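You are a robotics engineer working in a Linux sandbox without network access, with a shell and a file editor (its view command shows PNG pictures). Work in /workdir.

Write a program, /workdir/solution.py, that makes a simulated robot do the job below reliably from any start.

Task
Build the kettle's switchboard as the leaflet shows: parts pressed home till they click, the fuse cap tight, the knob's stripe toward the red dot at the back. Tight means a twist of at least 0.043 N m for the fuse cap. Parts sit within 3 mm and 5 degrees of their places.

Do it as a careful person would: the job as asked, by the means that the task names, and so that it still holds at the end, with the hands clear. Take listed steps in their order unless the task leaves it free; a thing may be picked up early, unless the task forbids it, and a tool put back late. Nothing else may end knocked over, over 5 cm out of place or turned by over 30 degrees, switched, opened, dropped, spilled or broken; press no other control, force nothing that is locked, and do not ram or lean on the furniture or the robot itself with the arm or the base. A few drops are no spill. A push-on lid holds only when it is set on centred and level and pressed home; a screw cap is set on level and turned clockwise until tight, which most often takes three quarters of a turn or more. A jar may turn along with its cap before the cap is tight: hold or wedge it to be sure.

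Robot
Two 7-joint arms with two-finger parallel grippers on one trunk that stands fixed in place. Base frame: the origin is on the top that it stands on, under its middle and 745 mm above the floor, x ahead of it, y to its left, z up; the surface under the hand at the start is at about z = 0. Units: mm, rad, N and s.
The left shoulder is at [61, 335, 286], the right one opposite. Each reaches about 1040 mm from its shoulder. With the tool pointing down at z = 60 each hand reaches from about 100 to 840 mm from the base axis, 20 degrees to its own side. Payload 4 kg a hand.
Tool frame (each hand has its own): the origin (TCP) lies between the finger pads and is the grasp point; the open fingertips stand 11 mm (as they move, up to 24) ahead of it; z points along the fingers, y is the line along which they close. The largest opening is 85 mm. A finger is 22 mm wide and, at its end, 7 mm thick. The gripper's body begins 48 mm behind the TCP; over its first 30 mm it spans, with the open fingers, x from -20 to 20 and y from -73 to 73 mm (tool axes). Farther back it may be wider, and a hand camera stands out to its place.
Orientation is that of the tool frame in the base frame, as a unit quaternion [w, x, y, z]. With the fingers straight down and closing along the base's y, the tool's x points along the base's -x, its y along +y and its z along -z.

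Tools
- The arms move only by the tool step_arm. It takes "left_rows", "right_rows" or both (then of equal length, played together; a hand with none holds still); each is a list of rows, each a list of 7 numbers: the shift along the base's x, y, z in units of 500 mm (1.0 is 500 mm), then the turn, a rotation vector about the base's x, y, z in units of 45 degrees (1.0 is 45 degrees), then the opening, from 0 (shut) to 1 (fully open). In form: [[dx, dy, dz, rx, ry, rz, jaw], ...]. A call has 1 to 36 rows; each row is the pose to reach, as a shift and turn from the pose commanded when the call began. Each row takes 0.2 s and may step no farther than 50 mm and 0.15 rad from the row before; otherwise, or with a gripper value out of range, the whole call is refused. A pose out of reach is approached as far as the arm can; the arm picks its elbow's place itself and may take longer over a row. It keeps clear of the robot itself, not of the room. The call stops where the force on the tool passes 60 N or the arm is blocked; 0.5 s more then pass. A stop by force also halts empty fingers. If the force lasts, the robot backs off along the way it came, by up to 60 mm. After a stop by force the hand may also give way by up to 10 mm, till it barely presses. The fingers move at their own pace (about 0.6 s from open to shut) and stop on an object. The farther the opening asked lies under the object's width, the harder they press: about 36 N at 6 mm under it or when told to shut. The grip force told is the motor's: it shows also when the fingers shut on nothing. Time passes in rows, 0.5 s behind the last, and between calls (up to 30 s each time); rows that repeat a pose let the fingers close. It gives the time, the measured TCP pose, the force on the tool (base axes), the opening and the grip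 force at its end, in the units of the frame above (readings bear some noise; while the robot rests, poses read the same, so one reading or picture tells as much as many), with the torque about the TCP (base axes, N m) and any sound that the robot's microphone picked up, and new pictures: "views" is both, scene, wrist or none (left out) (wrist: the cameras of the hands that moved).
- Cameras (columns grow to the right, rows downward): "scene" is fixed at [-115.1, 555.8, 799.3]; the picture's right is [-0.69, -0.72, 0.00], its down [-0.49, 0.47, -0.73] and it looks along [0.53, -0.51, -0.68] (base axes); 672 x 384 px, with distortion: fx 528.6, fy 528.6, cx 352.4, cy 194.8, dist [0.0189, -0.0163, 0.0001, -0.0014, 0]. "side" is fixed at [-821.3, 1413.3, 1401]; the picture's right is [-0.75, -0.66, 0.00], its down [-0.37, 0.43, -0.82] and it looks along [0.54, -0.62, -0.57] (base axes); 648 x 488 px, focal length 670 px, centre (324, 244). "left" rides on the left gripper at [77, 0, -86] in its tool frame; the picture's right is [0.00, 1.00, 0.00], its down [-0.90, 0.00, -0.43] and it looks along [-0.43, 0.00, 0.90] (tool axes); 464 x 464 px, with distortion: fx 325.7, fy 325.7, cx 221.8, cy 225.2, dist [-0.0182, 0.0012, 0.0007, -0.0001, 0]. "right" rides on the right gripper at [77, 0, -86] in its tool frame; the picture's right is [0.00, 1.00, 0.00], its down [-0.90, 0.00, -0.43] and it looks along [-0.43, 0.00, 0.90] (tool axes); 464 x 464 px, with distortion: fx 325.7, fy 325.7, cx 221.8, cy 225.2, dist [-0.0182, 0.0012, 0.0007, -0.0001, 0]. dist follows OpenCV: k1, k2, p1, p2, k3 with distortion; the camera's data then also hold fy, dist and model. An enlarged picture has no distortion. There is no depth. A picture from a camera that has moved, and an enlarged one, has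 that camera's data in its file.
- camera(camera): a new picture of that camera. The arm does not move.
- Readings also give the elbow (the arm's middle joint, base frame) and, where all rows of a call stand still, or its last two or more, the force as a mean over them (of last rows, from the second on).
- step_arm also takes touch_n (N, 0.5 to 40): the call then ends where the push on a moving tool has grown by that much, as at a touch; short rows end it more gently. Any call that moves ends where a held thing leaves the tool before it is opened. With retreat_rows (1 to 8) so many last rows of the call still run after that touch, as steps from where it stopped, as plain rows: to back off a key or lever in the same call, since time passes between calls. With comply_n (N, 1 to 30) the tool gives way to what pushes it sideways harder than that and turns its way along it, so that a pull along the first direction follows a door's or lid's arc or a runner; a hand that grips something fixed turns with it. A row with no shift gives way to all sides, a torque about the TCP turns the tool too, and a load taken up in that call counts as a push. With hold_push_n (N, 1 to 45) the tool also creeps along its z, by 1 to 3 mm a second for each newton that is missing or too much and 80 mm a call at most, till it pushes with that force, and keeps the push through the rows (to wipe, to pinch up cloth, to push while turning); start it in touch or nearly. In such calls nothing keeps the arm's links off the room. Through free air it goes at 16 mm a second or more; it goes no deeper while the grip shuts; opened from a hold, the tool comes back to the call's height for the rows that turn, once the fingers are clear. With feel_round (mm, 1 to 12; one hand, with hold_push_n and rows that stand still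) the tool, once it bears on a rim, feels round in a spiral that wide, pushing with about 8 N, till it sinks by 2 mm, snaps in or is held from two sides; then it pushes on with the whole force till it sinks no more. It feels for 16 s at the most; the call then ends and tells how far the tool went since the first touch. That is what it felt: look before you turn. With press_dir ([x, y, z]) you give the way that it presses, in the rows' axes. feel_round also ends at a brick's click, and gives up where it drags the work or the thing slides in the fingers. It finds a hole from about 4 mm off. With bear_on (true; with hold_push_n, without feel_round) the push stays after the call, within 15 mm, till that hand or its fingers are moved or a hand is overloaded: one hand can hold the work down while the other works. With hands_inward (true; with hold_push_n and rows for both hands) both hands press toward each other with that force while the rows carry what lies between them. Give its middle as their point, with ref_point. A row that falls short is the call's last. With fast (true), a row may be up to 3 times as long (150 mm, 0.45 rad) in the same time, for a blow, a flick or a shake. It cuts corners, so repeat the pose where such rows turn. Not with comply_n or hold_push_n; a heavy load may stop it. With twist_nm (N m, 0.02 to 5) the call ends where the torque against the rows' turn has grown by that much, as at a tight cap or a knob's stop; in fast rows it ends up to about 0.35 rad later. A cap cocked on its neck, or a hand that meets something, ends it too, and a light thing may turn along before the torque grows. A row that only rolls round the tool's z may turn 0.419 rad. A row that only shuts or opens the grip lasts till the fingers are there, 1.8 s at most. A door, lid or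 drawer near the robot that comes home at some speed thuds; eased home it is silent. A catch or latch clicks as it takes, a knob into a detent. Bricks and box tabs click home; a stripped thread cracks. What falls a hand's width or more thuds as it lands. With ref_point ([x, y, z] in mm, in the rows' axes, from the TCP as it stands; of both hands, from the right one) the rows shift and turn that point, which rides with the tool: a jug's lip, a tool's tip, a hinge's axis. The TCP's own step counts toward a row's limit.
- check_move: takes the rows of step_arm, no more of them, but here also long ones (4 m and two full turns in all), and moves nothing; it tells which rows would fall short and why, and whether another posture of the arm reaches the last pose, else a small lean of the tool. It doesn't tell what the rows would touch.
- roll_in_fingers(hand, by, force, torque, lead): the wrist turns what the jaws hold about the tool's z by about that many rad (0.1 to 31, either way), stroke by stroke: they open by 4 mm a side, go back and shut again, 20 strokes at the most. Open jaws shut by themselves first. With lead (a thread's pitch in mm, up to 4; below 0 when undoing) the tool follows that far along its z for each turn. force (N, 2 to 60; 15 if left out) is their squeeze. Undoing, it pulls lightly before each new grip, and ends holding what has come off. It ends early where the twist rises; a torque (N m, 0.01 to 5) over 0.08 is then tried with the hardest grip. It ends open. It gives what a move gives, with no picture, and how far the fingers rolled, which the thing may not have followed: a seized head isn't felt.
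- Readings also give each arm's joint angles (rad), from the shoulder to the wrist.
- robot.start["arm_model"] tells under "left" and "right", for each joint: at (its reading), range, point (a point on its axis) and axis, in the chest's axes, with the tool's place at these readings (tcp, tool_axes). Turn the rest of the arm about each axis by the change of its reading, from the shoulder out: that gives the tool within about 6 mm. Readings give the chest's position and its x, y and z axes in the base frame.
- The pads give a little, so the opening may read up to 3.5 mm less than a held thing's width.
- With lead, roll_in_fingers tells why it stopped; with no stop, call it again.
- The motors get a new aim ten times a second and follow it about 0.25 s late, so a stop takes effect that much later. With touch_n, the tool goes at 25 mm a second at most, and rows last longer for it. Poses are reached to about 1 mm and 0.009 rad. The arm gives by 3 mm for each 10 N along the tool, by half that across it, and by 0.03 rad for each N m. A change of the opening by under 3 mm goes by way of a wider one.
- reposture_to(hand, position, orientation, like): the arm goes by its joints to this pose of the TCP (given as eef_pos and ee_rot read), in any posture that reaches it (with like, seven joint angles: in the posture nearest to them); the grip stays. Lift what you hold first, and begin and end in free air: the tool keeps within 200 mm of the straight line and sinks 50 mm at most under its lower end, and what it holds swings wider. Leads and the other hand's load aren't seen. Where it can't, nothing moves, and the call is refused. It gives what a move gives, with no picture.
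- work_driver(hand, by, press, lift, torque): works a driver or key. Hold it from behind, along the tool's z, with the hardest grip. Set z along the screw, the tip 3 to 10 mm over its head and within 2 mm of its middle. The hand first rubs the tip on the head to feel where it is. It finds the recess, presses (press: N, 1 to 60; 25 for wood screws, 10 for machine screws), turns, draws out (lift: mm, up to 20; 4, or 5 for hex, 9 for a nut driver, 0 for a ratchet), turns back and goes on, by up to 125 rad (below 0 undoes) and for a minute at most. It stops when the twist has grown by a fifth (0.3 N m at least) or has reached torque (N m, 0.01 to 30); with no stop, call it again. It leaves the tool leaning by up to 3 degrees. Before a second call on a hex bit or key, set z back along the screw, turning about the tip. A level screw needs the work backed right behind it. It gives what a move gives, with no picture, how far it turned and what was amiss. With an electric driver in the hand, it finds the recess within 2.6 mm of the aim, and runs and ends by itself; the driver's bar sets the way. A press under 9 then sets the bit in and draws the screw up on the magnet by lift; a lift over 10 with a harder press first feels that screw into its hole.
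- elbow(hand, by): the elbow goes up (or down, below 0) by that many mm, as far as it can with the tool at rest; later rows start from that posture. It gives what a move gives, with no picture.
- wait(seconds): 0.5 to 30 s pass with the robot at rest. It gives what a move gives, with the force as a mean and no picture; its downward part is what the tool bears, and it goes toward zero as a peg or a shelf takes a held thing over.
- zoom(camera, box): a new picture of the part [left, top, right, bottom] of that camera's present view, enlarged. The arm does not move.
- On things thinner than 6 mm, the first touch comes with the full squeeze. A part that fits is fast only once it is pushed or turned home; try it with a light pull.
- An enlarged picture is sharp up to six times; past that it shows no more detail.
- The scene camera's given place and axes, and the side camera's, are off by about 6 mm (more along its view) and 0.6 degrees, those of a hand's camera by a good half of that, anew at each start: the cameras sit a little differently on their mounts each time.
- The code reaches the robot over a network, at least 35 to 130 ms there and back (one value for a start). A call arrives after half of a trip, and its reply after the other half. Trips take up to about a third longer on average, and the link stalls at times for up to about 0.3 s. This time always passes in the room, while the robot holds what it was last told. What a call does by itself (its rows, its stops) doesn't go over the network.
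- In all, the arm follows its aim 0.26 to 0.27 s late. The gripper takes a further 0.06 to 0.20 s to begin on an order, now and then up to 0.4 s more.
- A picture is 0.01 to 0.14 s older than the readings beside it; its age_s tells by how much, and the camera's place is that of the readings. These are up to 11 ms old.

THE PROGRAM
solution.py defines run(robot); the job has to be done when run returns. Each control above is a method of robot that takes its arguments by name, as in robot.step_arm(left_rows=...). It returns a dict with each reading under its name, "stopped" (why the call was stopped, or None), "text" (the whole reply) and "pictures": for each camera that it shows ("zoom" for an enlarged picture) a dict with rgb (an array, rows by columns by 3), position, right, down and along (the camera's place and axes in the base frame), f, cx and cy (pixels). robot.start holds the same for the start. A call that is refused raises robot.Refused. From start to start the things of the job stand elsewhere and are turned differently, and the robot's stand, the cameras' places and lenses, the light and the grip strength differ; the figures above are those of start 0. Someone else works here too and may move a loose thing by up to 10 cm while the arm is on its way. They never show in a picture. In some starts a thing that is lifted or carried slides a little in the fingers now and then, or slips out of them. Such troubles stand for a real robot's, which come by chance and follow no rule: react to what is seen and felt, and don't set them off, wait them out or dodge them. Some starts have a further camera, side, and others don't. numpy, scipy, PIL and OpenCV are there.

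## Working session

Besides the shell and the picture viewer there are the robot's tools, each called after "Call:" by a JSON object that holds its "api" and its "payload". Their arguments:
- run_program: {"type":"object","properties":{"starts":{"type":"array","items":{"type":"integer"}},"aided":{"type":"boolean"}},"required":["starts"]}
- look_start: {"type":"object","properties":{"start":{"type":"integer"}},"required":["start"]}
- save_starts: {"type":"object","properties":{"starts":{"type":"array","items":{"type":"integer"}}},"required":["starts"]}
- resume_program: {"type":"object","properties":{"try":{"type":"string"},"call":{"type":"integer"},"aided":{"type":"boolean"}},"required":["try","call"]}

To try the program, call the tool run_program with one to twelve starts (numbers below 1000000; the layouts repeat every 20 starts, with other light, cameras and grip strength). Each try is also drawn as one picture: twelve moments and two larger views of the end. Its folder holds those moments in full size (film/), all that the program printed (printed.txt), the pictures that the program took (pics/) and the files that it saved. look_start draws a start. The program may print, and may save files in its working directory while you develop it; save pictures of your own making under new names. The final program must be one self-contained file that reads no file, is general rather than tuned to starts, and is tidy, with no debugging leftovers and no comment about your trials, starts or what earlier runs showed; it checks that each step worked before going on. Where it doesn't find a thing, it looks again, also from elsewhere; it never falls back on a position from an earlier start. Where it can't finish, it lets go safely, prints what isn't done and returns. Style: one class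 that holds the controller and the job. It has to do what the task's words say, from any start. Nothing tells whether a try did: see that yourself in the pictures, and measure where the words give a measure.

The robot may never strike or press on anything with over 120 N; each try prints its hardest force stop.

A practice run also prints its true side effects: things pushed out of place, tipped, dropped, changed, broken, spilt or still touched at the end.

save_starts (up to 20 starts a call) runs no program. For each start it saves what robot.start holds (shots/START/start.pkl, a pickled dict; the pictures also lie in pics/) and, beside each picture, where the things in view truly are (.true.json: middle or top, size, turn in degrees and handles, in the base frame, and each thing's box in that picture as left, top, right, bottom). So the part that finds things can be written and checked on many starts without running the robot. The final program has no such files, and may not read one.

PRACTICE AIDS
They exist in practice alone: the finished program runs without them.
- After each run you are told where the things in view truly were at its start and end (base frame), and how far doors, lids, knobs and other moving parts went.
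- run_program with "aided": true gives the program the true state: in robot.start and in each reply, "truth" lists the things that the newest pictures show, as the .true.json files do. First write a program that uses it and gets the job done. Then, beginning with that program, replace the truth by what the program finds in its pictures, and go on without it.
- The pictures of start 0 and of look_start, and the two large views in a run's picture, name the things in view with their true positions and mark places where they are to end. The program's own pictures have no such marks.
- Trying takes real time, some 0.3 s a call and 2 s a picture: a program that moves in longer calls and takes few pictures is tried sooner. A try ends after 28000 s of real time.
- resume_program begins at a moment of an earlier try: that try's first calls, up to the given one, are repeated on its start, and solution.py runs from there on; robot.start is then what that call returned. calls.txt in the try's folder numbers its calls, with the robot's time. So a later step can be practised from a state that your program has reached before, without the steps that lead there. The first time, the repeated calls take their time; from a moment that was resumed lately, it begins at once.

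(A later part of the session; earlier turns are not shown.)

```bash
cd /workdir && cat src/c2_find.py
```

```text
# ---------------------------------------------------------------- finding things by their colours and edges

# Each colour is a few lumps: their share, then the means and the spreads of log red / green, log green / blue
# and log brightness, against the mat's.
PALETTE = {
    "black": ((.35, .28, -.14, -.15, .03, .04, .35), (.25, .09, .07, -1.45, .1, .08, .3),
              (.2, .5, .32, -1.15, .08, .13, .28), (.2, .28, -.01, -1.05, .08, .07, .4)),
    "white": ((.7, .28, -.13, .95, .03, .04, .16), (.15, .29, -.07, .65, .03, .04, .2),
              (.15, .3, 0, .05, .07, .07, .45)),
    "grey": ((.8, .255, -.16, .5, .025, .035, .2), (.2, .26, -.05, -.35, .08, .07, .4)),
    "red": ((.4, 1.37, -.03, -.14, .12, .05, .2), (.3, 1.05, -.12, .27, .15, .04, .2),
            (.2, 1.4, .14, -.75, .25, .1, .25), (.1, .65, -.16, .65, .2, .04, .2)),
    "orange": ((.4, .78, .64, .17, .06, .17, .3), (.4, .85, 1.17, 0, .05, .33, .3),
               (.15, .64, .25, .55, .07, .14, .15), (.05, .4, -.1, .9, .1, .1, .15)),
    "green": ((.45, -.11, .32, .2, .04, .06, .22), (.35, -.09, .4, -.26, .09, .07, .25),
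              (.2, 0, .2, .36, .07, .08, .28)),
    "steel": ((.5, .31, 0, 0, .05, .06, .35), (.4, .29, -.08, .5, .04, .05, .35),
              (.1, .15, 0, .1, .08, .05, .3)),
    "gold": ((.45, .43, .38, .43, .025, .08, .18), (.25, .39, .22, .6, .025, .09, .18),
             (.2, .42, .53, -.5, .07, .15, .25), (.1, .31, .03, .7, .05, .2, .4)),
    "brown": ((.4, .65, .4, -.7, .04, .09, .33), (.35, .59, .23, -.4, .05, .08, .25),
              (.25, .48, .03, .06, .06, .08, .26)),
    "mat": ((.85, 0, 0, 0, .03, .03, .18), (.15, .01, .03, -.42, .035, .035, .2)),
    "wood": ((.45, .49, .25, .33, .03, .05, .16), (.35, .46, .19, .52, .03, .06, .16),
             (.15, .52, .3, .05, .035, .045, .24), (.05, .53, .32, -.35, .04, .05, .2),
             (.04, .15, .08, .05, .08, .04, .25), (.04, .33, .15, .15, .08, .05, .3))}
SHADES = (np.arange(-0.4, 1.9, 0.02), np.arange(-0.5, 1.7, 0.025), np.arange(-2.0, 1.5, 0.1))
VIEW_DIRECTIONS = spread_directions(150)
ORIENTATIONS = np.array([turn(EZ, yaw) @ leaning(up, EZ) for up in (EZ, -EZ, EX, -EX, EY, -EY, *spread_directions(60))
                         for yaw in range(0, 360, 18)])


def colour_table():
    """How well each colour explains each shade, from 0 to 1; and how surely the shade is that of a part."""
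    density = np.zeros((len(COLOURS), *map(len, SHADES)), np.float32)
    for colour, lumps in PALETTE.items():
        for share, *lump in lumps:
            bells = [np.exp(-0.5 * ((axis - mean) / spread) ** 2) / spread
                     for axis, mean, spread in zip(SHADES, lump, lump[3:])]
            density[COLOURS.index(colour)] += share * np.einsum("i,j,k->ijk", *bells)
    density = density.reshape(len(COLOURS), -1)
    parts, ground = density[:COLOURS.index("gold")].max(0), density[COLOURS.index("mat"):].max(0)
    fits = (density + 0.01) / (density + 0.03 + np.maximum(0.03 * density.max(0), 0.4 * (ground - density)))
    mat, wood = fits[COLOURS.index("mat")].copy(), fits[COLOURS.index("wood")]
    fits[COLOURS.index("mat")], fits[COLOURS.index("print")] = (1 + mat - wood) / 2, 0.8 - 0.8 * np.maximum(mat, wood)
    fits[COLOURS.index("any")] = 0.6
    return fits, parts / (parts + 3 * ground + 0.1)


FITS, FOREGROUND = colour_table()


def mat_colour(view):
    pixels = view.tone[view.robot_depth > 500]
    red, green, blue = pixels.T
    pixels = pixels[(green > 1.04 * red) & (green > 1.1 * blue) & (green > 25)]
    return np.median(pixels, 0) if len(pixels) > 8000 else None


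def read_shades(view, mat):
    logs = np.log(view.tone + 6) - np.log(mat + 6).astype(np.float32)
    features = (logs[..., 0] - logs[..., 1], logs[..., 1] - logs[..., 2], logs.mean(2))
    cells = [np.round((feature - axis[0]) / (axis[1] - axis[0])).astype(int) for feature, axis in zip(features, SHADES)]
    view.shade = np.ravel_multi_index(cells, [*map(len, SHADES)], mode="clip").astype(np.int32)
    view.unexplained, view.slants = view.robot_depth > 5000, None


def edge_nearness(view):
    """For each of six slants how near each pixel is to an edge of that slant, from 0 to 255."""
    if view.slants is None:
        coarse = min(1.0, 1.8 * view.T[2, 3] / view.f)
        root = np.sqrt(cv2.resize(view.tone, None, fx=coarse, fy=coarse, interpolation=cv2.INTER_AREA) + 6)
        right, down = cv2.Sobel(root, -1, 1, 0), cv2.Sobel(root, -1, 0, 1)
        slopes = [np.linalg.norm(right * np.cos(a) + down * np.sin(a), axis=2)
                  for a in np.arange(6, dtype=np.float32) * np.pi / 6]
        sharp = [np.maximum(0, slopes[k - 3] - 1.5 * slopes[k]) ** 2 for k in range(6)]
        view.slants = np.uint8([cv2.resize(cv2.GaussianBlur(255 * s / (s + 4), (0, 0), 1.2), view.size) for s in sharp])
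    return view.slants


def silhouette(view, points, grow):
    """The pixels that a convex solid, grown by so many mm, covers."""
    mask = np.zeros(view.shade.shape, np.uint8)
    pixels, depth = project(view, points)
    hull = cv2.convexHull(np.clip(np.round(pixels), -2e4, 2e4).astype(np.int32))
    cv2.fillConvexPoly(mask, hull, 1)
    cv2.polylines(mask, [hull], True, 1, int(np.clip(2 * grow * view.f / np.median(depth), 1, 80)))
    return mask > 0


def explain(view, things, grow=2.5):
    """Mark the pixels that the robot and the known things (by name: shape and pose) account for."""
    view.unexplained = view.robot_depth > 5000
    for name, (shape, T) in things.items():
        if in_picture(view, project(view, apply(T, shape.points))[0], -60).any() or name in ("case", "leaflet"):
            pieces = {"leaflet": [(LEAFLET_ROOM, "any")],
                      "board": [piece for piece in shape.solids if piece[1] == "any"],
                      "case": shape.solids + [(points, "any") for points, _, _ in shape.marks]}.get(name, shape.solids)
            for points, colour in pieces:
                covered = silhouette(view, apply(T, points), grow)
                if name == "case" and colour != "any":
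                    covered[covered] = FITS[COLOURS.index(colour)][view.shade[covered]] > 0.2
                view.unexplained &= ~covered


def find_spots(view, board, level=20.0):
    """Patches in a part's colours that nothing known explains: their place, size and area in each colour."""
    scale = view.f / np.linalg.norm(on_level(view, view.size / 2, level) - view.T[:3, 3])
    brush = np.ones((max(3, 2 * int(1.5 * scale) + 1),) * 2, np.uint8)
    mask = ((FOREGROUND[view.shade] > 0.5) & view.unexplained).astype(np.uint8)
    mask = cv2.morphologyEx(cv2.morphologyEx(mask, cv2.MORPH_OPEN, brush), cv2.MORPH_CLOSE, brush)
    count, labels = cv2.connectedComponents(mask)
    rim = cv2.dilate(np.pad(view.robot_depth < 5000, 1, constant_values=True).astype(np.uint8), brush)[1:-1, 1:-1]
    spots = []
    for label in range(1, count):
        rows, columns = np.nonzero(labels == label)
        places = on_level(view, np.c_[columns, rows], level)
        middle = on_level(view, (columns.mean(), rows.mean()), level)
        pixel_area = (project(view, middle)[1] / view.f) ** 2
        size = 2 * np.linalg.norm(places - middle, axis=1).max()
        on_board = apply(inverse(board), middle)[:2]
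        is_on_table = (TABLE_TOP[0] < on_board).all() and (on_board < TABLE_TOP[1]).all()
        if len(rows) * pixel_area > 50 and size < 190 and is_on_table:
            areas = (FITS[:, view.shade[rows, columns]] > 0.6).sum(1) * pixel_area
            spots.append(SimpleNamespace(point=middle, size=size, view=view, area=len(rows) * pixel_area, areas=areas,
                                         ray=unit(middle - view.T[:3, 3]), whole=not rim[rows, columns].any()))
    return spots


def height_map(things):
    """The height of whatever lies under a place, in cells of 3 mm."""
    heights = np.zeros((500, 700), np.float32)
    solids = [apply(T, points) for name, (shape, T) in things.items() if name != "leaflet"
              for points, _ in shape.solids]
    for points in sorted(solids, key=lambda points: points[:, 2].max()):
        hull = cv2.convexHull(np.round(points[:, 1::-1] / 3 + (350, 100)).astype(np.int32))
        cv2.fillConvexPoly(heights, hull, float(points[:, 2].max()))
    return heights


def height_under(heights, points):
    cells = np.clip(np.round(points[..., :2] / 3 + (100, 350)).astype(int), 0, np.array(heights.shape) - 1)
    return heights[cells[..., 0], cells[..., 1]]


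def lift_needed(shape, poses, heights):
    """How far each of the poses has to rise to rest on what lies under it."""
    points = np.vstack([shape.corners[::1 + len(shape.corners) // 40], shape.skin[::1 + len(shape.skin) // 60]])
    world = points @ poses[:, :3, :3].transpose(0, 2, 1) + poses[:, None, :3, 3]
    return (height_under(heights, world) - world[..., 2]).max(1)


def facing(shape, poses, view):
    """The poses in the camera's axes, and for each the direction from which the camera sees the shape."""
    if shape.skin_shown is None:
        eyes = shape.middle + 400 * VIEW_DIRECTIONS
        shape.skin_shown = np.array([~hidden(shape.skin, eye, shape.planes) for eye in eyes])
        shape.edges_shown = np.array([np.bincount(*facing_edges(shape, eye), len(shape.points)) for eye in eyes])
    local = (inverse(view.T) @ poses).astype(np.float32)
    return local, unit(-np.einsum("nij,ni->nj", local[:, :3, :3], local[:, :3, 3]) - shape.middle)


def sighted(view, local, points, weights):
    """For rows of poses and weighted points: pose and point numbers, places, pixel rows and columns, and weights."""
    which, index = np.nonzero(weights)
    places = (points.astype(np.float32) @ local[:, :3, :3].transpose(0, 2, 1) + local[:, None, :3, 3])[which, index]
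    column, row = (np.float32(view.centre + 0.5) + view.f * places[:, :2] / np.maximum(places[:, 2:], 1)).astype(int).T
    inside = (column >= 0) & (column < view.size[0]) & (row >= 0) & (row < view.size[1])
    row, column = row * inside, column * inside
    return which, index, places, row, column, weights[which, index] * (inside & view.unexplained[row, column])


def colour_scores(shape, poses, views, samples):
    """For each pose the area that shows the right colour less the area that does not, and the area looked at."""
    step = max(1, len(shape.skin) // (2 * samples))
    score, looked_at = np.zeros((2, len(poses)))
    for view in views:
        local, towards = facing(shape, poses, view)
        shown = shape.skin_shown[:, ::step][(towards @ VIEW_DIRECTIONS.T).argmax(1)]
        weights = np.maximum(0, towards @ shape.normals[::step].T) * shown * shape.area[::step] * step
        which, index, places, row, column, area = sighted(view, local, shape.skin[::step], weights)
        area *= (view.T[2, 3] / np.maximum(places[:, 2], 50)) ** 2
        agreement = 2 * FITS[shape.colour[::step][index], view.shade[row, column]] - 1
        score += np.bincount(which, area * agreement, len(poses))
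        looked_at += np.bincount(which, area, len(poses))
    return score, looked_at


def rough_scores(shape, poses, views, samples):
    """For each pose how well colours and edges fit."""
    if len(poses) > 600:
        return np.concatenate([rough_scores(shape, half, views, samples) for half in np.array_split(poses, 2)])
    step = max(1, len(shape.points) // (4 * samples))
    score = colour_scores(shape, poses, views, samples)[0]
    for view in views:
        local, towards = facing(shape, poses, view)
        weights = (shape.edges_shown * shape.length)[:, ::step][(towards @ VIEW_DIRECTIONS.T).argmax(1)] * step
        which, index, places, row, column, length = sighted(view, local, shape.points[::step], weights)
        along = (shape.tangents[::step].astype(np.float32) @ local[:, :3, :3].transpose(0, 2, 1))[which, index]
        right, down = (along[:, :2] - places[:, :2] * along[:, 2:] / np.maximum(places[:, 2:], 1)).T
        nearness = edge_nearness(view)[np.round(np.arctan2(down, right) * 6 / np.pi).astype(int) % 6, row, column]
        score += np.bincount(which, length * np.hypot(right, down) * 14 * (nearness / 255 - 0.15), len(poses))
    return score


def climb(shape, poses, views, steps, settle, samples):
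    """Shake the poses by the given (keep, tries, turn, shift) steps and keep for each what scores best."""
    random = np.random.default_rng(0)
    scores = rough_scores(shape, poses, views, samples)
    for keep, tries, turn_by, shift_by in steps:
        poses = poses[np.argsort(-scores)[:keep]]
        shaken = np.repeat(poses, tries, 0)
        noise = random.normal(size=(len(shaken), 6)) * np.r_[np.radians(turn_by), shift_by]
        noise[::tries] = 0
        middles = shaken[:, :3, :3] @ shape.middle + shaken[:, :3, 3] + noise[:, 3:]
        shaken[:, :3, :3] = Rotation.from_rotvec(noise[:, :3]).as_matrix() @ shaken[:, :3, :3]
        shaken[:, :3, 3] = middles - shaken[:, :3, :3] @ shape.middle
        shaken = settle(shaken)
        table = rough_scores(shape, shaken, views, samples).reshape(-1, tries)
        poses, scores = shaken[np.arange(len(table)) * tries + table.argmax(1)], table.max(1)
    return poses[np.argsort(-scores)]


def find_level(shape, guess, spread, views, screens=()):
    """A large thing that stands level within (mm, mm, degrees) of a guess: its pose and how well its edges fit."""
    offsets = np.random.default_rng(0).uniform(-1, 1, (600, 3)) * spread
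    poses = np.array([guess] + [shift(x, y) @ guess @ turn(EZ, yaw) for x, y, yaw in offsets])
    steps = [(keep, 12, (0, 0, size / 4), (size, size, 0))
             for keep, size in ((20, 16), (10, 10), (6, 6), (4, 4), (3, 3), (3, 2))]
    poses = climb(shape, poses, views, steps, lambda poses: poses, 1000)
    return best_fit(shape, [*poses[1:], *around(poses[0], 6)], views, (12, 7, 4, 3, 2, 1.5), LEVEL, screens)


def surroundings(things):
    """What a part may rest on and hide behind."""
    screens = [moved_planes(T, shape.planes[1:] if shape is BOARD else shape.planes) for shape, T in things.values()]
    return SimpleNamespace(heights=height_map(things), screens=sum(screens, []))


def judge(part, T, views, scene):
    """How well a part in this pose agrees with the views. The fuse, all glass and mirror, has no colour to go by."""
    colour, area = (float(value[0]) for value in colour_scores(part.shape, T[None], views, 1000))
    support, length = edge_support(part.shape, T, views, 0.5, scene.screens)
    share = 0.35 if part is FUSE else colour / (area + 1e-6)
    return SimpleNamespace(part=part, T=T, support=support, colour=share, score=colour + 12 * length * (support - 0.2),
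                           plausible=support > max(0.36, 0.9 - share) and length > 0.6 * part.shape.size.max())


def follow_stripe(part, T, views, screens):
    """The pose of a part, for the knob turned about its axis to where the stripe's own edges point."""
    if part is not KNOB:
        return T
    stripe = fit_pose(STRIPE, T, views, (1.2, 0.8, 0.6, 0.4, 0.4), LEVEL, screens, T[:3, :3])
    return pose(stripe[:3, :3], T[:3, 3]) if edge_support(STRIPE, stripe, views, 0.3, screens)[0] > 0.6 else T


def lookalikes(part, T):
    """Poses in which the part has much the same outline."""
    turns = [turn(EZ, angle) for angle in (range(0, 360, 20) if part.is_round else (0, 90, 180, 270))]
    if part.folds != 1:
        turns = turns[:1 if part.is_round else 2]
    if part.shape.solids[-1][1] == "black":
        turns += [turn(EY, 180) @ R for R in turns]
    return [T @ about(part.shape.middle, R) for R in turns]


def frame_soles():
    """The frame's underside: whole, and as it bears when it is around the modules or one of its bars is on them."""
    sole = FRAME.shape.points[FRAME.shape.points[:, 2] < 0.1]
    x, y, _ = sole.T
    rim = (np.abs(x) > 122) | (np.abs(y) > 29)
    return [sole, *(sole[rim | bar] for bar in (False, x > 112, x < -112, y > 20, y < -20))]


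def lay_frame(T, heights, sole):
    """The pose in which the frame, laid down at T, comes to rest with this sole on what is under it."""
    flat = shift(*T[:2, 3]) @ turn(EZ, heading(T))
    under = height_under(heights, apply(flat, sole))
    z, along, across = linprog((1, 0, 0), -np.c_[np.ones(len(sole)), sole[:, :2]], -under, bounds=(None, None)).x
    return shift(z=z) @ flat @ leaning(EZ, unit((-along, -across, 1)))


def refine_frame(T, views, scene, reaches, doubt=0.8):
    """Fit the frame's edges as it rests on what is under it, unless a free fit is much the better."""
    rests, fits = [], []
    for sole in frame_soles():
        rest = lay_frame(T, scene.heights, sole)
        if not any(np.allclose(rest, other, atol=0.01) for other in rests):
            rests.append(rest)
            rest = lay_frame(fit_pose(FRAME.shape, rest, views, reaches[:3], LEVEL, scene.screens), scene.heights, sole)
            fits.append(judge(FRAME, fit_pose(FRAME.shape, rest, views, reaches[2:], LEVEL, scene.screens), views, scene))
    laid = best_of(fits)
    free = best_of(judge(FRAME, fit_pose(FRAME.shape, guess, views, reaches, RESTING, scene.screens), views, scene)
                   for guess in (T, laid.T))
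    return laid if laid.score > doubt * free.score else free


def refine(part, T, views, scene, reaches=(4, 2.5, 1.5, 1, 0.7)):
    """Fit a lying or standing part's edges; one that stands about upright is set right on what is under it."""
    if part is FRAME:
        return refine_frame(T, views, scene, reaches)
    found = judge(part, fit_pose(part.shape, T, views, reaches, RESTING, scene.screens), views, scene)
    standing = found.T if tilt(found.T) < 14 else T
    if tilt(standing) < 14:
        middle = apply(standing, part.shape.middle)
        upright = about(middle, leaning(standing[:3, 2], EZ)) @ standing
        lifts = [*height_under(scene.heights, middle + ring(10, 0, sides=4)) - upright[2, 3],
                 *lift_needed(part.shape, upright[None], scene.heights), *[T[2, 3] - upright[2, 3]] * (tilt(T) < 0.01)]
        lift, ray = min(lifts, key=abs), middle - views[0].T[:3, 3]
        if abs(lift) < 7:
            upright = shift(*ray * lift / min(ray[2], -50)) @ upright
            level = judge(part, fit_pose(part.shape, upright, views, reaches[1:], LEVEL, scene.screens), views, scene)
            if level.score > (0.75 if tilt(found.T) < 7 else 0.94) * found.score:
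                return level
    return found


def group_spots(spots):
    """For each thing the two or three clearest patches that show it from different places."""
    groups = []
    for spot in sorted(spots, key=lambda spot: (not spot.whole, -spot.area)):
        group = min(groups, key=lambda group: np.linalg.norm(group[0].point - spot.point), default=None)
        if group is None or np.linalg.norm(group[0].point - spot.point) > max(20, 0.45 * group[0].size):
            groups.append([spot])
        elif spot.whole == group[0].whole and all(gap(spot.view.T, other.view.T)[0] > 20 for other in group):
            group.append(spot)
    return [group[:3] for group in groups]


def rough_poses(part, spots, heights):
    """Poses in which the part's colours cover the patches well, no two leaning alike, and the best score."""
    shape, views = part.shape, [spot.view for spot in spots[:2]]
    ups = ORIENTATIONS[:, 2, :3]
    distinct = (ups[:, 0] > -0.01) & ((np.abs(ups[:, 1]) < 0.3) | (not part.is_round))
    poses = ORIENTATIONS[(part.folds == 1) | distinct].copy()

    def settle(poses):
        poses[:, 2, 3] += lift_needed(shape, poses, heights)
        return poses

    poses[:, :3, 3] = spots[0].point - poses[:, :3, :3] @ shape.middle
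    poses[:, :3, 3] += lift_needed(shape, poses, heights)[:, None] * spots[0].ray / spots[0].ray[2]
    wide = max(4.0, (spots[0].size - np.linalg.norm(shape.size)) / 2)
    steps = [(120, 6, 4, wide), (60, 8, 5, 3), (30, 12, 4, 2), (16, 16, 3, 1.2), (8, 24, 2, 0.7)]
    tumbling = [(keep, tries, (a, a, a), (d, d, 0)) for keep, tries, a, d in steps]
    spinning = [(keep // 4, 2 * tries, (0, 0, a), (d, d, 0)) for keep, tries, a, d in steps]
    free = climb(shape, settle(poses), views, tumbling, settle, 100)
    standing = climb(shape, poses[:20], views, spinning, settle, 100)
    guesses = []
    for T in free:
        if len(guesses) < 3 and all(angle_between(T[2, :3], other[2, :3]) > 15 for other in guesses):
            guesses.append(T)
    guesses = np.array([*guesses, standing[0]])
    scores = rough_scores(shape, guesses, views, 200)
    return guesses[scores > 0.7 * scores.max()], scores.max()


def best_of(fits):
    return max(fits, key=lambda fit: fit.score)


def best_lookalike(found, views, scene):
    part = found.part
    poses = sorted(lookalikes(part, found.T)[1:], key=lambda T: -judge(part, T, views, scene).score)[:2]
    return best_of([found, *(refine(part, T, views, scene, (3, 2, 1.2, 0.7)) for T in poses)])


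def same_footprint(first, second):
    return first is not second and np.allclose(first.shape.size[:2], second.shape.size[:2], atol=7)


def line_up(found, views, scene):
    """Copies of the views, each shifted by the few mm that make it agree with the others about a part's place."""
    places = [best_fit(found.part.shape, around(found.T, 2), [view], (4, 2.5, 1.5, 1), SLIDING, scene.screens)[0]
              for view in views]
    return [SimpleNamespace(**{**vars(view), "T": shift(*(found.T - T)[:3, 3]) @ view.T})
            for view, T in zip(views, places)]


def recognise(names, spots, scene):
    """For each of the named parts that these patches could be, its best fit."""
    views = [spot.view for spot in spots]
    rough = {name: rough_poses(PARTS[name], spots, scene.heights) for name in names if could_be(PARTS[name], spots)}
    enough = max([0.2 * spots[0].area, *(0.6 * score for _, score in rough.values())])
    fits = {name: best_of(refine(PARTS[name], T, views, scene) for T in guesses)
            for name, (guesses, score) in rough.items() if score > enough}
    if fits and len(views) > 1:
        views = line_up(best_of(fits.values()), views, scene)
        fits = {name: best_of(refine(fit.part, T, views, scene) for T in (fit.T, *rough[name][0]))
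                for name, fit in fits.items()}
    leader = fits and best_of(fits.values())
    for name, fit in fits.items():
        if same_footprint(fit.part, leader.part):
            fit = best_of([fit, refine(fit.part, leader.T, views, scene)])
        fits[name] = best_lookalike(fit, views, scene)
    return fits


def could_be(part, spots):
    """Whether the patches show enough of the part's main colour."""
    colour = "green" if part.name == "night light" else part.shape.solids[-1 if part.is_round else 1][1]
    return any(spot.areas[COLOURS.index(colour)] > min(0.15 * spot.area, 200) for spot in spots)


def identify(names, spots, scene, is_credible):
    """Share the named parts out among the patches: the fits that are credible, by name."""
    fits = [recognise(names, group, scene) for group in group_spots(spots)]
    scores = np.array([[fit[name].score if name in fit and is_credible(fit[name]) else 0 for name in names]
                       for fit in fits])
    pairs = zip(*linear_sum_assignment(scores, maximize=True)) if fits else ()
    return {names[k]: fits[i][names[k]] for i, k in pairs if scores[i, k] > 0.8 * scores[i].max()}


def find_frame(near, views, scene):
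    """The cover frame, wherever it lies around a place."""
    def settle(poses):
        poses[:, 2, 3] += lift_needed(FRAME.shape, poses, scene.heights)
        return poses

    offsets = np.random.default_rng(0).uniform(-1, 1, (4000, 3)) * (150, 150, 90)
    poses = np.array([near] + [shift(x, y) @ near @ turn(EZ, yaw) for x, y, yaw in offsets])
    steps = [(keep, 12, (size / 3, size / 3, size / 3), (size, size, 0))
             for keep, size in ((80, 12), (40, 8), (20, 5), (10, 3), (5, 2))]
    poses = climb(FRAME.shape, settle(poses), views, steps, settle, 200)
    found = best_of(refine_frame(T, views, scene, (8, 5, 3, 2, 1.2), 0.5) for T in (near, *poses[:3]))
    return refine_frame(found.T, views, scene, (5, 3, 2, 1.5, 1.2), 0.5)


def find_on_case(part, case, views, scene):
    """The best fit of a part that lies anywhere on top of the case."""
    guesses = []
    for x in range(-120, 121, 30):
        point, size = apply(case, (x, 0, 15)), np.linalg.norm(part.shape.size) + 24
        spots = [SimpleNamespace(point=point, size=size, view=view, ray=unit(point - view.T[:3, 3])) for view in views]
        guesses += list(rough_poses(part, spots, scene.heights)[0])
    guesses = np.array(guesses)[np.argsort(-rough_scores(part.shape, np.array(guesses), views, 200))[:8]]
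    return best_lookalike(best_of(refine(part, T, views, scene) for T in guesses), views, scene)


def fit_in_hand(held, tool, views, screens):
    """The pose of a held part, and whether it has slid or swung between the finger pads."""
    shape, pad = held.part.shape, np.array([0, 0, tip_depth(held.width) - 4])

    def slipped(along, down, angle):
        return tool @ about(pad, shift(along, 0, down) @ turn(EY, angle)) @ held.T

    def fit(guess, reaches, swing, slide, sink):
        stiffness = (8, swing, 0.2 if held.part.is_round else 8, slide, 0.02, sink)
        T = fit_pose(shape, guess, views, reaches, stiffness, screens, tool[:3, :3])
        slip = inverse(tool) @ T @ inverse(held.T)
        along, _, down = apply(slip, pad) - pad
        doubt = 0.012 * abs(along) + 0.005 * max(down, -4 * down) + 0.2 * abs(rotvec(slip)[1])
        return SimpleNamespace(T=T, score=edge_support(shape, T, views, 0.4, screens, upright=0.3)[0] - doubt)

    slips = itertools.product(range(-10, 11, 2), range(-4, 13, 2), range(-30, 31, 5))
    far = np.array([slipped(*slip) for slip in slips])
    guesses = [*far[np.argsort(-rough_scores(shape, far, views, 150))[:2]],
               *(slipped(0, down, angle) for down in (0, 2.5, 5, 7.5) for angle in (-5, 0, 5))]
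    firm = fit(tool @ held.T, (2, 1.2, 0.8, 0.6, 0.5), *((8, 0.02, 3) if held.sure else (0.5, 0.02, 0.7)))
    loose = best_of(fit(guess, (1.5, 1, 0.7, 0.5), 0.3, 0.3, 0.1) for guess in guesses)
    has_slipped = loose.score > firm.score + 0.06
    return follow_stripe(held.part, loose.T if has_slipped else firm.T, views, screens), has_slipped
```

```bash
cd /workdir && cat src/y3_plan.py src/e_grasps.py; cat dev2/drop.py; cat /tmp/f1.py; cat st.py
```

```text
    # ------------------------------------------------------------ choosing a hand and a grip

    def free_spots(self, part, near):
        """A few flat places with room around them, within easy reach and not far from a point."""
        heights = height_map(self.things(but=[part.name]))
        spots = np.array([(x, y, 0.0) for x in range(200, 500, 12) for y in range(-400, 360, 12)])
        levels = height_under(heights, spots[:, None] + ring(66, 0, sides=12))
        spots[:, 2] = levels[:, 0]
        tall = [(planes, corners) for planes, corners in self.obstacles(but=[part.name])
                if corners[:, 2].max() > BOARD_TOP + 1]
        room = clearance(np.c_[spots + 10 * EZ, np.full(len(spots), 35)][:, None], tall)
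        by_leaflet = np.maximum(0, spots[:, 0] - self.leaflet[0, 3] + 130)
        merit = room - 0.03 * np.linalg.norm(spots - near, axis=1) - 0.3 * by_leaflet
        chosen = []
        for i in np.argsort(-merit):
            if (len(chosen) < 4 and room[i] > 3 and np.ptp(levels[i]) < 1
                    and all(np.linalg.norm(spots[i] - spot) > 90 for spot in chosen)):
                chosen.append(spots[i])
        return chosen

    def destinations(self, part, T):
        """Where a part that lies at T may be taken: its seat, or a place for a new grip."""
        goals = [SimpleNamespace(T=shift(z=part.release) @ self.case @ seat, seat=seat, cost=0, weight=2.5,
                                 steepest=20 if part.stand is None else 50) for seat in seats(part)]
        solids, room_to_right = self.obstacles(but=[part.name]), {}
        rests = [(self.board @ FRAME_REST @ seat, 3) for seat in seats(FRAME)]
        for place, cost in rests if part is FRAME else resting_places(part, T, self.free_spots(part, T[:3, 3])):
            tools = righting_tools(part, place)
            key = (*np.round(tools[0, :2, 3] / 30), *np.round(place[:3, 2], 1))
            if key not in room_to_right:
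                room_to_right[key] = (tilt(place) < 45
                                      or clearance(carried(tools, PALM), solids, self.trunk_spheres()).max() > 22)
            if room_to_right[key]:
                goals.append(SimpleNamespace(T=shift(z=0.6) @ place, seat=None, cost=cost, weight=0.6,
                                             steepest=STEEPEST))
        return goals

    def reach(self, hand, tool, solids):
        """For either bend of the wrist the easiest posture in which an arm backs off from a tool pose, and its cost."""
        arm, bystander, found = self.arms[hand], self.parked_spheres[other_hand(hand)], {}
        if clearance(carried([tool, tool @ shift(z=-BACK_OFF), shift(z=120) @ tool], PALM), (), bystander).min() > 30:
            way_out = [shift(z=30) @ tool, tool @ shift(z=-BACK_OFF)]
            for posture, cost in best_postures(arm, tool)[:5]:
                Q = None if bend(posture) in found else track(arm, way_out, posture)
                if Q is not None and self.room_for_links(hand, np.vstack([posture, Q]), solids, bystander).min() > 12:
                    found[bend(posture)] = Q[-1], cost
        return found

    def best_move(self, part, T, destinations):
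        """The hand, the grip and the destination that bring a part on from T at the least cost, if there are any."""
        solids, trunk = self.obstacles(but=[part.name]), self.trunk_spheres() + (0, 0, 0, BODY_MARGIN)
        options, postures = [], {}
        for hold in holds_for(part, T):
            hold.spheres, tools = working_spheres(hold.width), T @ hold.tools
            hold.costs += cramp(tools, hold.spheres, solids, trunk) + 0.6 * (slant(tools[0]) / 45) ** 2
            for goal in destinations if np.isfinite(hold.costs).any() else ():
                lean = slant(goal.T @ hold.tools[0])
                if lean < goal.steepest and (goal.seat is None or not hold.is_makeshift):
                    options.append((hold.costs.min() + goal.cost + goal.weight * (lean / 45) ** 2, hold, goal))

        def postures_for(hand, tool):
            key = (hand, *np.round(tool[:3, :3] * 20).flat, *np.round(tool[:3, 3] / 12))
            if key not in postures:
                postures[key] = self.reach(hand, tool, solids)
            return postures[key]

        best = SimpleNamespace(cost=np.inf)
        for least, hold, goal in sorted(options, key=lambda option: option[0]):
            if least > best.cost - 0.3:
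                break
            costs = least - hold.costs.min() + hold.costs + cramp(goal.T @ hold.tools, hold.spheres, solids, trunk)
            grasp = hold.tools[costs.argmin()]
            for hand in HANDS:
                cost = costs.min() + 0.1 * self.is_parked(hand) + 1.5 * sum(
                    failed == hand and np.less(gap(tool, T @ grasp), (40, 25)).all() for failed, tool in self.failures)
                for side, (first, strain) in postures_for(hand, T @ grasp).items() if cost < best.cost else ():
                    if cost + strain < best.cost and side in postures_for(hand, goal.T @ grasp):
                        second, further = postures_for(hand, goal.T @ grasp)[side]
                        total = cost + strain + further + 0.04 * np.abs(first - second).sum()
                        if total < best.cost:
                            best = SimpleNamespace(cost=total, part=part, hand=hand, grasp=grasp, width=hold.width,
                                                   goal=goal, first_posture=first, second_posture=second)
        if np.isinf(best.cost):
            return None
        tools = (T @ best.grasp)[None]
        best.spare = next((spare for spare in (18, 14, 10)
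                           if cramp(tools, working_spheres(best.width, spare + 4), solids, trunk)[0] < np.inf), SPARE)
        return best

    def plan(self, part, to_seat=True):
        """The best move for a loose part that does not lay it down where it cannot be righted from."""
        T = self.loose[part.name]
        goals = [goal for goal in self.destinations(part, T) if to_seat or goal.seat is None]
        moves = [self.best_move(part, T, goals)]
        while moves[-1] and len(moves) < 12:
            place = moves[-1].goal.T
            onward = [goal for goal in self.destinations(part, place)
                      if steps_to_upright(goal.T) < steps_to_upright(place)]
            if not steps_to_upright(place) or self.best_move(part, place, onward):
                return moves[-1]
            goals = [goal for goal in goals
                     if beside(goal.T, place) > 45 or angle_between(goal.T[:3, 2], place[:3, 2]) > 20]
            moves.append(self.best_move(part, T, goals))
        return moves[0]

    def plan_room(self, part):
        """A plan that takes a neighbour away from a part that no hand gets at."""
        points = apply(self.loose[part.name], part.shape.points)
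        gaps = {name: np.linalg.norm(points - apply(T, PARTS[name].shape.middle), axis=1).min()
                for name, T in self.loose.items() if name not in (part.name, FRAME.name, FUSE.name)}
        for name in sorted(gaps, key=gaps.get):
            plan = gaps[name] < 65 and self.plan(PARTS[name], to_seat=False)
            if plan:
                return plan
        self.refuted[part.name].append(self.loose[part.name])
        self.forget(part.name)
        raise RuntimeError("no hand can get at it")
# ---------------------------------------------------------------- ways to hold a part

BACK_OFF, LEAST_ROOM, BODY_MARGIN, STEEPEST, SPARE = 45.0, 1.2, 13.0, 70.0, 7.0


def slant(tool):
    """How far a tool leans from straight down, in degrees."""
    return 180 - tilt(tool)


def gripping_faces(part, T):
    """Pairs of faces to grip on a part at T: the pose between them, their distance and sides, and if a makeshift."""
    (low, high), size, corners = part.band, part.shape.size, part.shape.corners
    lying = part.is_round and 30 < tilt(T) < 150
    for azimuth in np.arange(0, 360, 30 if part.is_round else 90) + lying * np.degrees(np.arctan2(T[2, 1], T[2, 0])):
        width, breadth = size[:2] if azimuth % 180 else size[1::-1]
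        yield turn(EZ, azimuth) @ shift(z=(low + high) / 2), width, (6 if part.is_round else breadth, high - low), False
    for side in (-1, 1):
        if part is FRAME:
            for azimuth in (0, 180):
                yield turn(EZ, azimuth) @ shift(0, side * 25.3, high / 2), 9.4, (size[0], high), True
        else:
            top = np.ptp(corners[corners[:, 2] > size[2] - 3.5, :2], axis=0)
            yield shift(z=size[2] / 2) @ turn(EX, side * 90), size[2], top, True


def holds_for(part, T):
    """For each direction from which the fingers can take a part at T: tool poses in the part's axes and their costs."""
    slides, depths = np.array([*itertools.product((40,) if part is FRAME else (0, -7, 7), np.arange(4, 20, 1.5))]).T
    for between, width, (breadth, height), is_makeshift in gripping_faces(part, T):
        face = np.array([(x, 0, z) for x in np.arange(0.5, breadth) - breadth / 2
                         for z in np.arange(0.5, height) - height / 2])
        for lean in (0,) if part is FRAME else range(-180, 180, 15):
            direction = turn(EY, lean) @ DOWN
            if width > 70 or slant(T @ between @ direction) > STEEPEST:
                continue
            x, _, z = (face @ direction[:3, :3]).T
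            tips = z.min() - 0.5 + depths
            covered = ((np.abs(x - slides[:, None]) <= 11) & (z < tips[:, None] - 1)).sum(1)
            costs = np.where(covered > 12, -0.5 * np.log(covered / 200 + 1e-6), np.inf)
            costs += 0.015 * np.abs(slides - slides[0]) + 3 * is_makeshift
            tools = [between @ direction @ shift(slide, 0, tip - tip_depth(width)) for slide, tip in zip(slides, tips)]
            yield SimpleNamespace(width=width, costs=costs, tools=np.array(tools), is_makeshift=is_makeshift)


def working_spheres(width, spare=SPARE):
    """The hand, both shut on a thing and opened a little, with more of a margin around its body."""
    spheres = np.vstack([hand_spheres(width), hand_spheres(width + spare)[:-len(PALM)]])
    spheres[:, 3] += np.clip(-spheres[:, 2] / 14, 0, 7)
    return spheres


def cramp(tools, spheres, solids, others):
    """A cost for each tool pose by how little room the hand has there and on its way out."""
    room = clearance(carried(tools, spheres), solids, others)
    fine = room > LEAST_ROOM
    if fine.any():
        way_out = tools[fine, None] @ np.array([shift(z=-BACK_OFF * share) for share in (0.3, 0.6, 1)])
        room[fine] = np.minimum(room[fine], clearance(carried(way_out, spheres), solids, others).min(1))
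    return np.where(room > LEAST_ROOM, 1 / (np.abs(room) + 1), np.inf)


def steps_to_upright(T):
    return int(tilt(T) > 45) + int(tilt(T) > 112)


def set_on(part, spot, turned):
    """The pose of a part that rests, turned so, on a spot."""
    corners = part.shape.corners @ turned[:3, :3].T
    return pose(turned[:3, :3], spot - [*(turned[:2, :3] @ part.shape.middle), corners[:, 2].min()])


def righting_tools(part, T):
    """The two poses, half way between level and upright, in which a hand would take a lying part to stand it up."""
    middle, yaw = apply(T, part.shape.middle), np.degrees(np.arctan2(T[1, 2], T[0, 2]))
    return np.array([upright_tool(*middle + 22 * unit(T[:3, 2] + EZ), yaw, 45) @ turn(EZ, roll) for roll in (0, 180)])


def resting_places(part, T, spots):
    """Poses in which a part that lies at T can be set down for a new grip, with what the detour costs."""
    ups = [EX, -EX, -EZ] + [EY, -EY] * (not part.is_round) + [EZ] * (part.stand is None)
    if part.is_round:
        ups[:2] = unit(ring(2, 0, sides=12) @ turn(EZ, -np.degrees(np.arctan2(T[2, 1], T[2, 0])))[:3, :3])
    for (rank, spot), up, yaw in itertools.product(enumerate(spots), ups, range(0, 360, 45)):
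        place = set_on(part, spot, turn(EZ, yaw) @ leaning(up, EZ))
        steps = steps_to_upright(place)
        if up @ T[2, :3] > -0.3 or steps == 0:
            awkward = steps * 0.5 * abs(place[0, 2]) + 0.3 * abs(up[1]) * (part.stand is None and not part.is_round)
            yield place, 1.5 * (1 + steps) + 4 * (steps >= steps_to_upright(T)) + 0.15 * rank + awkward

LIMIT=3000
_follow=Builder.follow
def _dropping(self,hand,path,**o):
    f=_sys._getframe(1); names=[]
    while f: names.append(f.f_code.co_name); f=f.f_back
    if not hasattr(self,'_todrop'):
        self._rng=np.random.default_rng(int(abs(self.robot.start['left_eef_pos'][0]*10+self.robot.start['pictures']['left']['rgb'].mean()*1000)))
        self._todrop={list(PARTS)[self._rng.integers(7)],'fuse',*self._rng.choice(['cover frame','fuse cap','timer knob','night light'],3,replace=False)}
        note('todrop',self._todrop)
    if self.held and self.held.part.name in self._todrop and names[0]=='steer' and 'travel' in names and 'insert' in names and len(path)>=1:
        self._todrop.discard(self.held.part.name); k=int(self._rng.integers(1,len(path)+1))
        _follow(self,hand,path[:k]); note('>> DROP',self.held.part.name,_p(self.measured(hand)@self.held.T))
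        self.opening[hand]=min(85,self.held.width+14); _follow(self,hand,[self.aim[hand]]*4)
        self.opening[hand]=0; _follow(self,hand,[self.aim[hand]]*4)
        return False
    return _follow(self,hand,path,**o)
Builder.follow=_dropping
from st import *
from st import _p
run='041_start2'; R=records(run); m=mats(R)
for i,e in enumerate(R):
    if 304<=e['n']<=445 and e['who']=='look_at_part':
        b=state(run,R,i); v=shaded(e,m); t=[t for t in e['truth'] if t['name']=='cover frame'][0]
        b.look=lambda *a,**k: v; t0=time.process_time()
        f=b.look_at_part(e['hand'],FRAME,e['loose']['cover frame'])
        print(e['n'],f"sup {f.support:.2f} col {f.colour:.2f}",_p(f.T),'| true',t['tilt'],t['yaw'],t['foot_top_z'],[v for k,v in t.items() if k.startswith(('mid','pos','cen','xyz'))],'case',_p(b.case),round(time.process_time()-t0,1))
print(t)
from dbg import *
import lib,re
def state(run,R,v):
    s=int(run.split('start')[1]); st=pickle.load(open(f'/workdir/shots/{s%20}/start.pkl','rb'))
    b=Builder(SimpleNamespace(start=st,Refused=ValueError))
    l=[x for x in open(f'/workdir/runs/{run}/log.txt') if x.startswith('>> survey')][0]
    P=[shift(*eval(a))@turn(EZ,float(y)) for a,y in re.findall(r'(\[.*?\]) tilt \S+ yaw (\S+)',l)]
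    e=R[v]; b.board,b.leaflet=P[0],P[2]; b.case=e['case']; b.loose=dict(e['loose']); b.built=list(e['built'])
    b.reply=dict(st)
    for h in HANDS: put(b,h,PARKED[h])
    return b
def put(b,h,T,q=None):
    q=best_postures(b.arms[h],T)[0][0] if q is None else solve_joints(b.arms[h],T[None],np.array(q)[None],0)[0][0]
    x,y,z,w=Rotation.from_matrix(T[:3,:3]).as_quat()
    b.reply.update({h+'_eef_pos':T[:3,3].tolist(),h+'_ee_rot':[w,x,y,z],h+'_joint angles':q.tolist()}); b.aim[h]=T
def _p(T): return f"{np.round(T[:3,3]).tolist()} tilt {tilt(T):.0f} yaw {np.degrees(np.arctan2(T[1,0],T[0,0])):.0f}"
```

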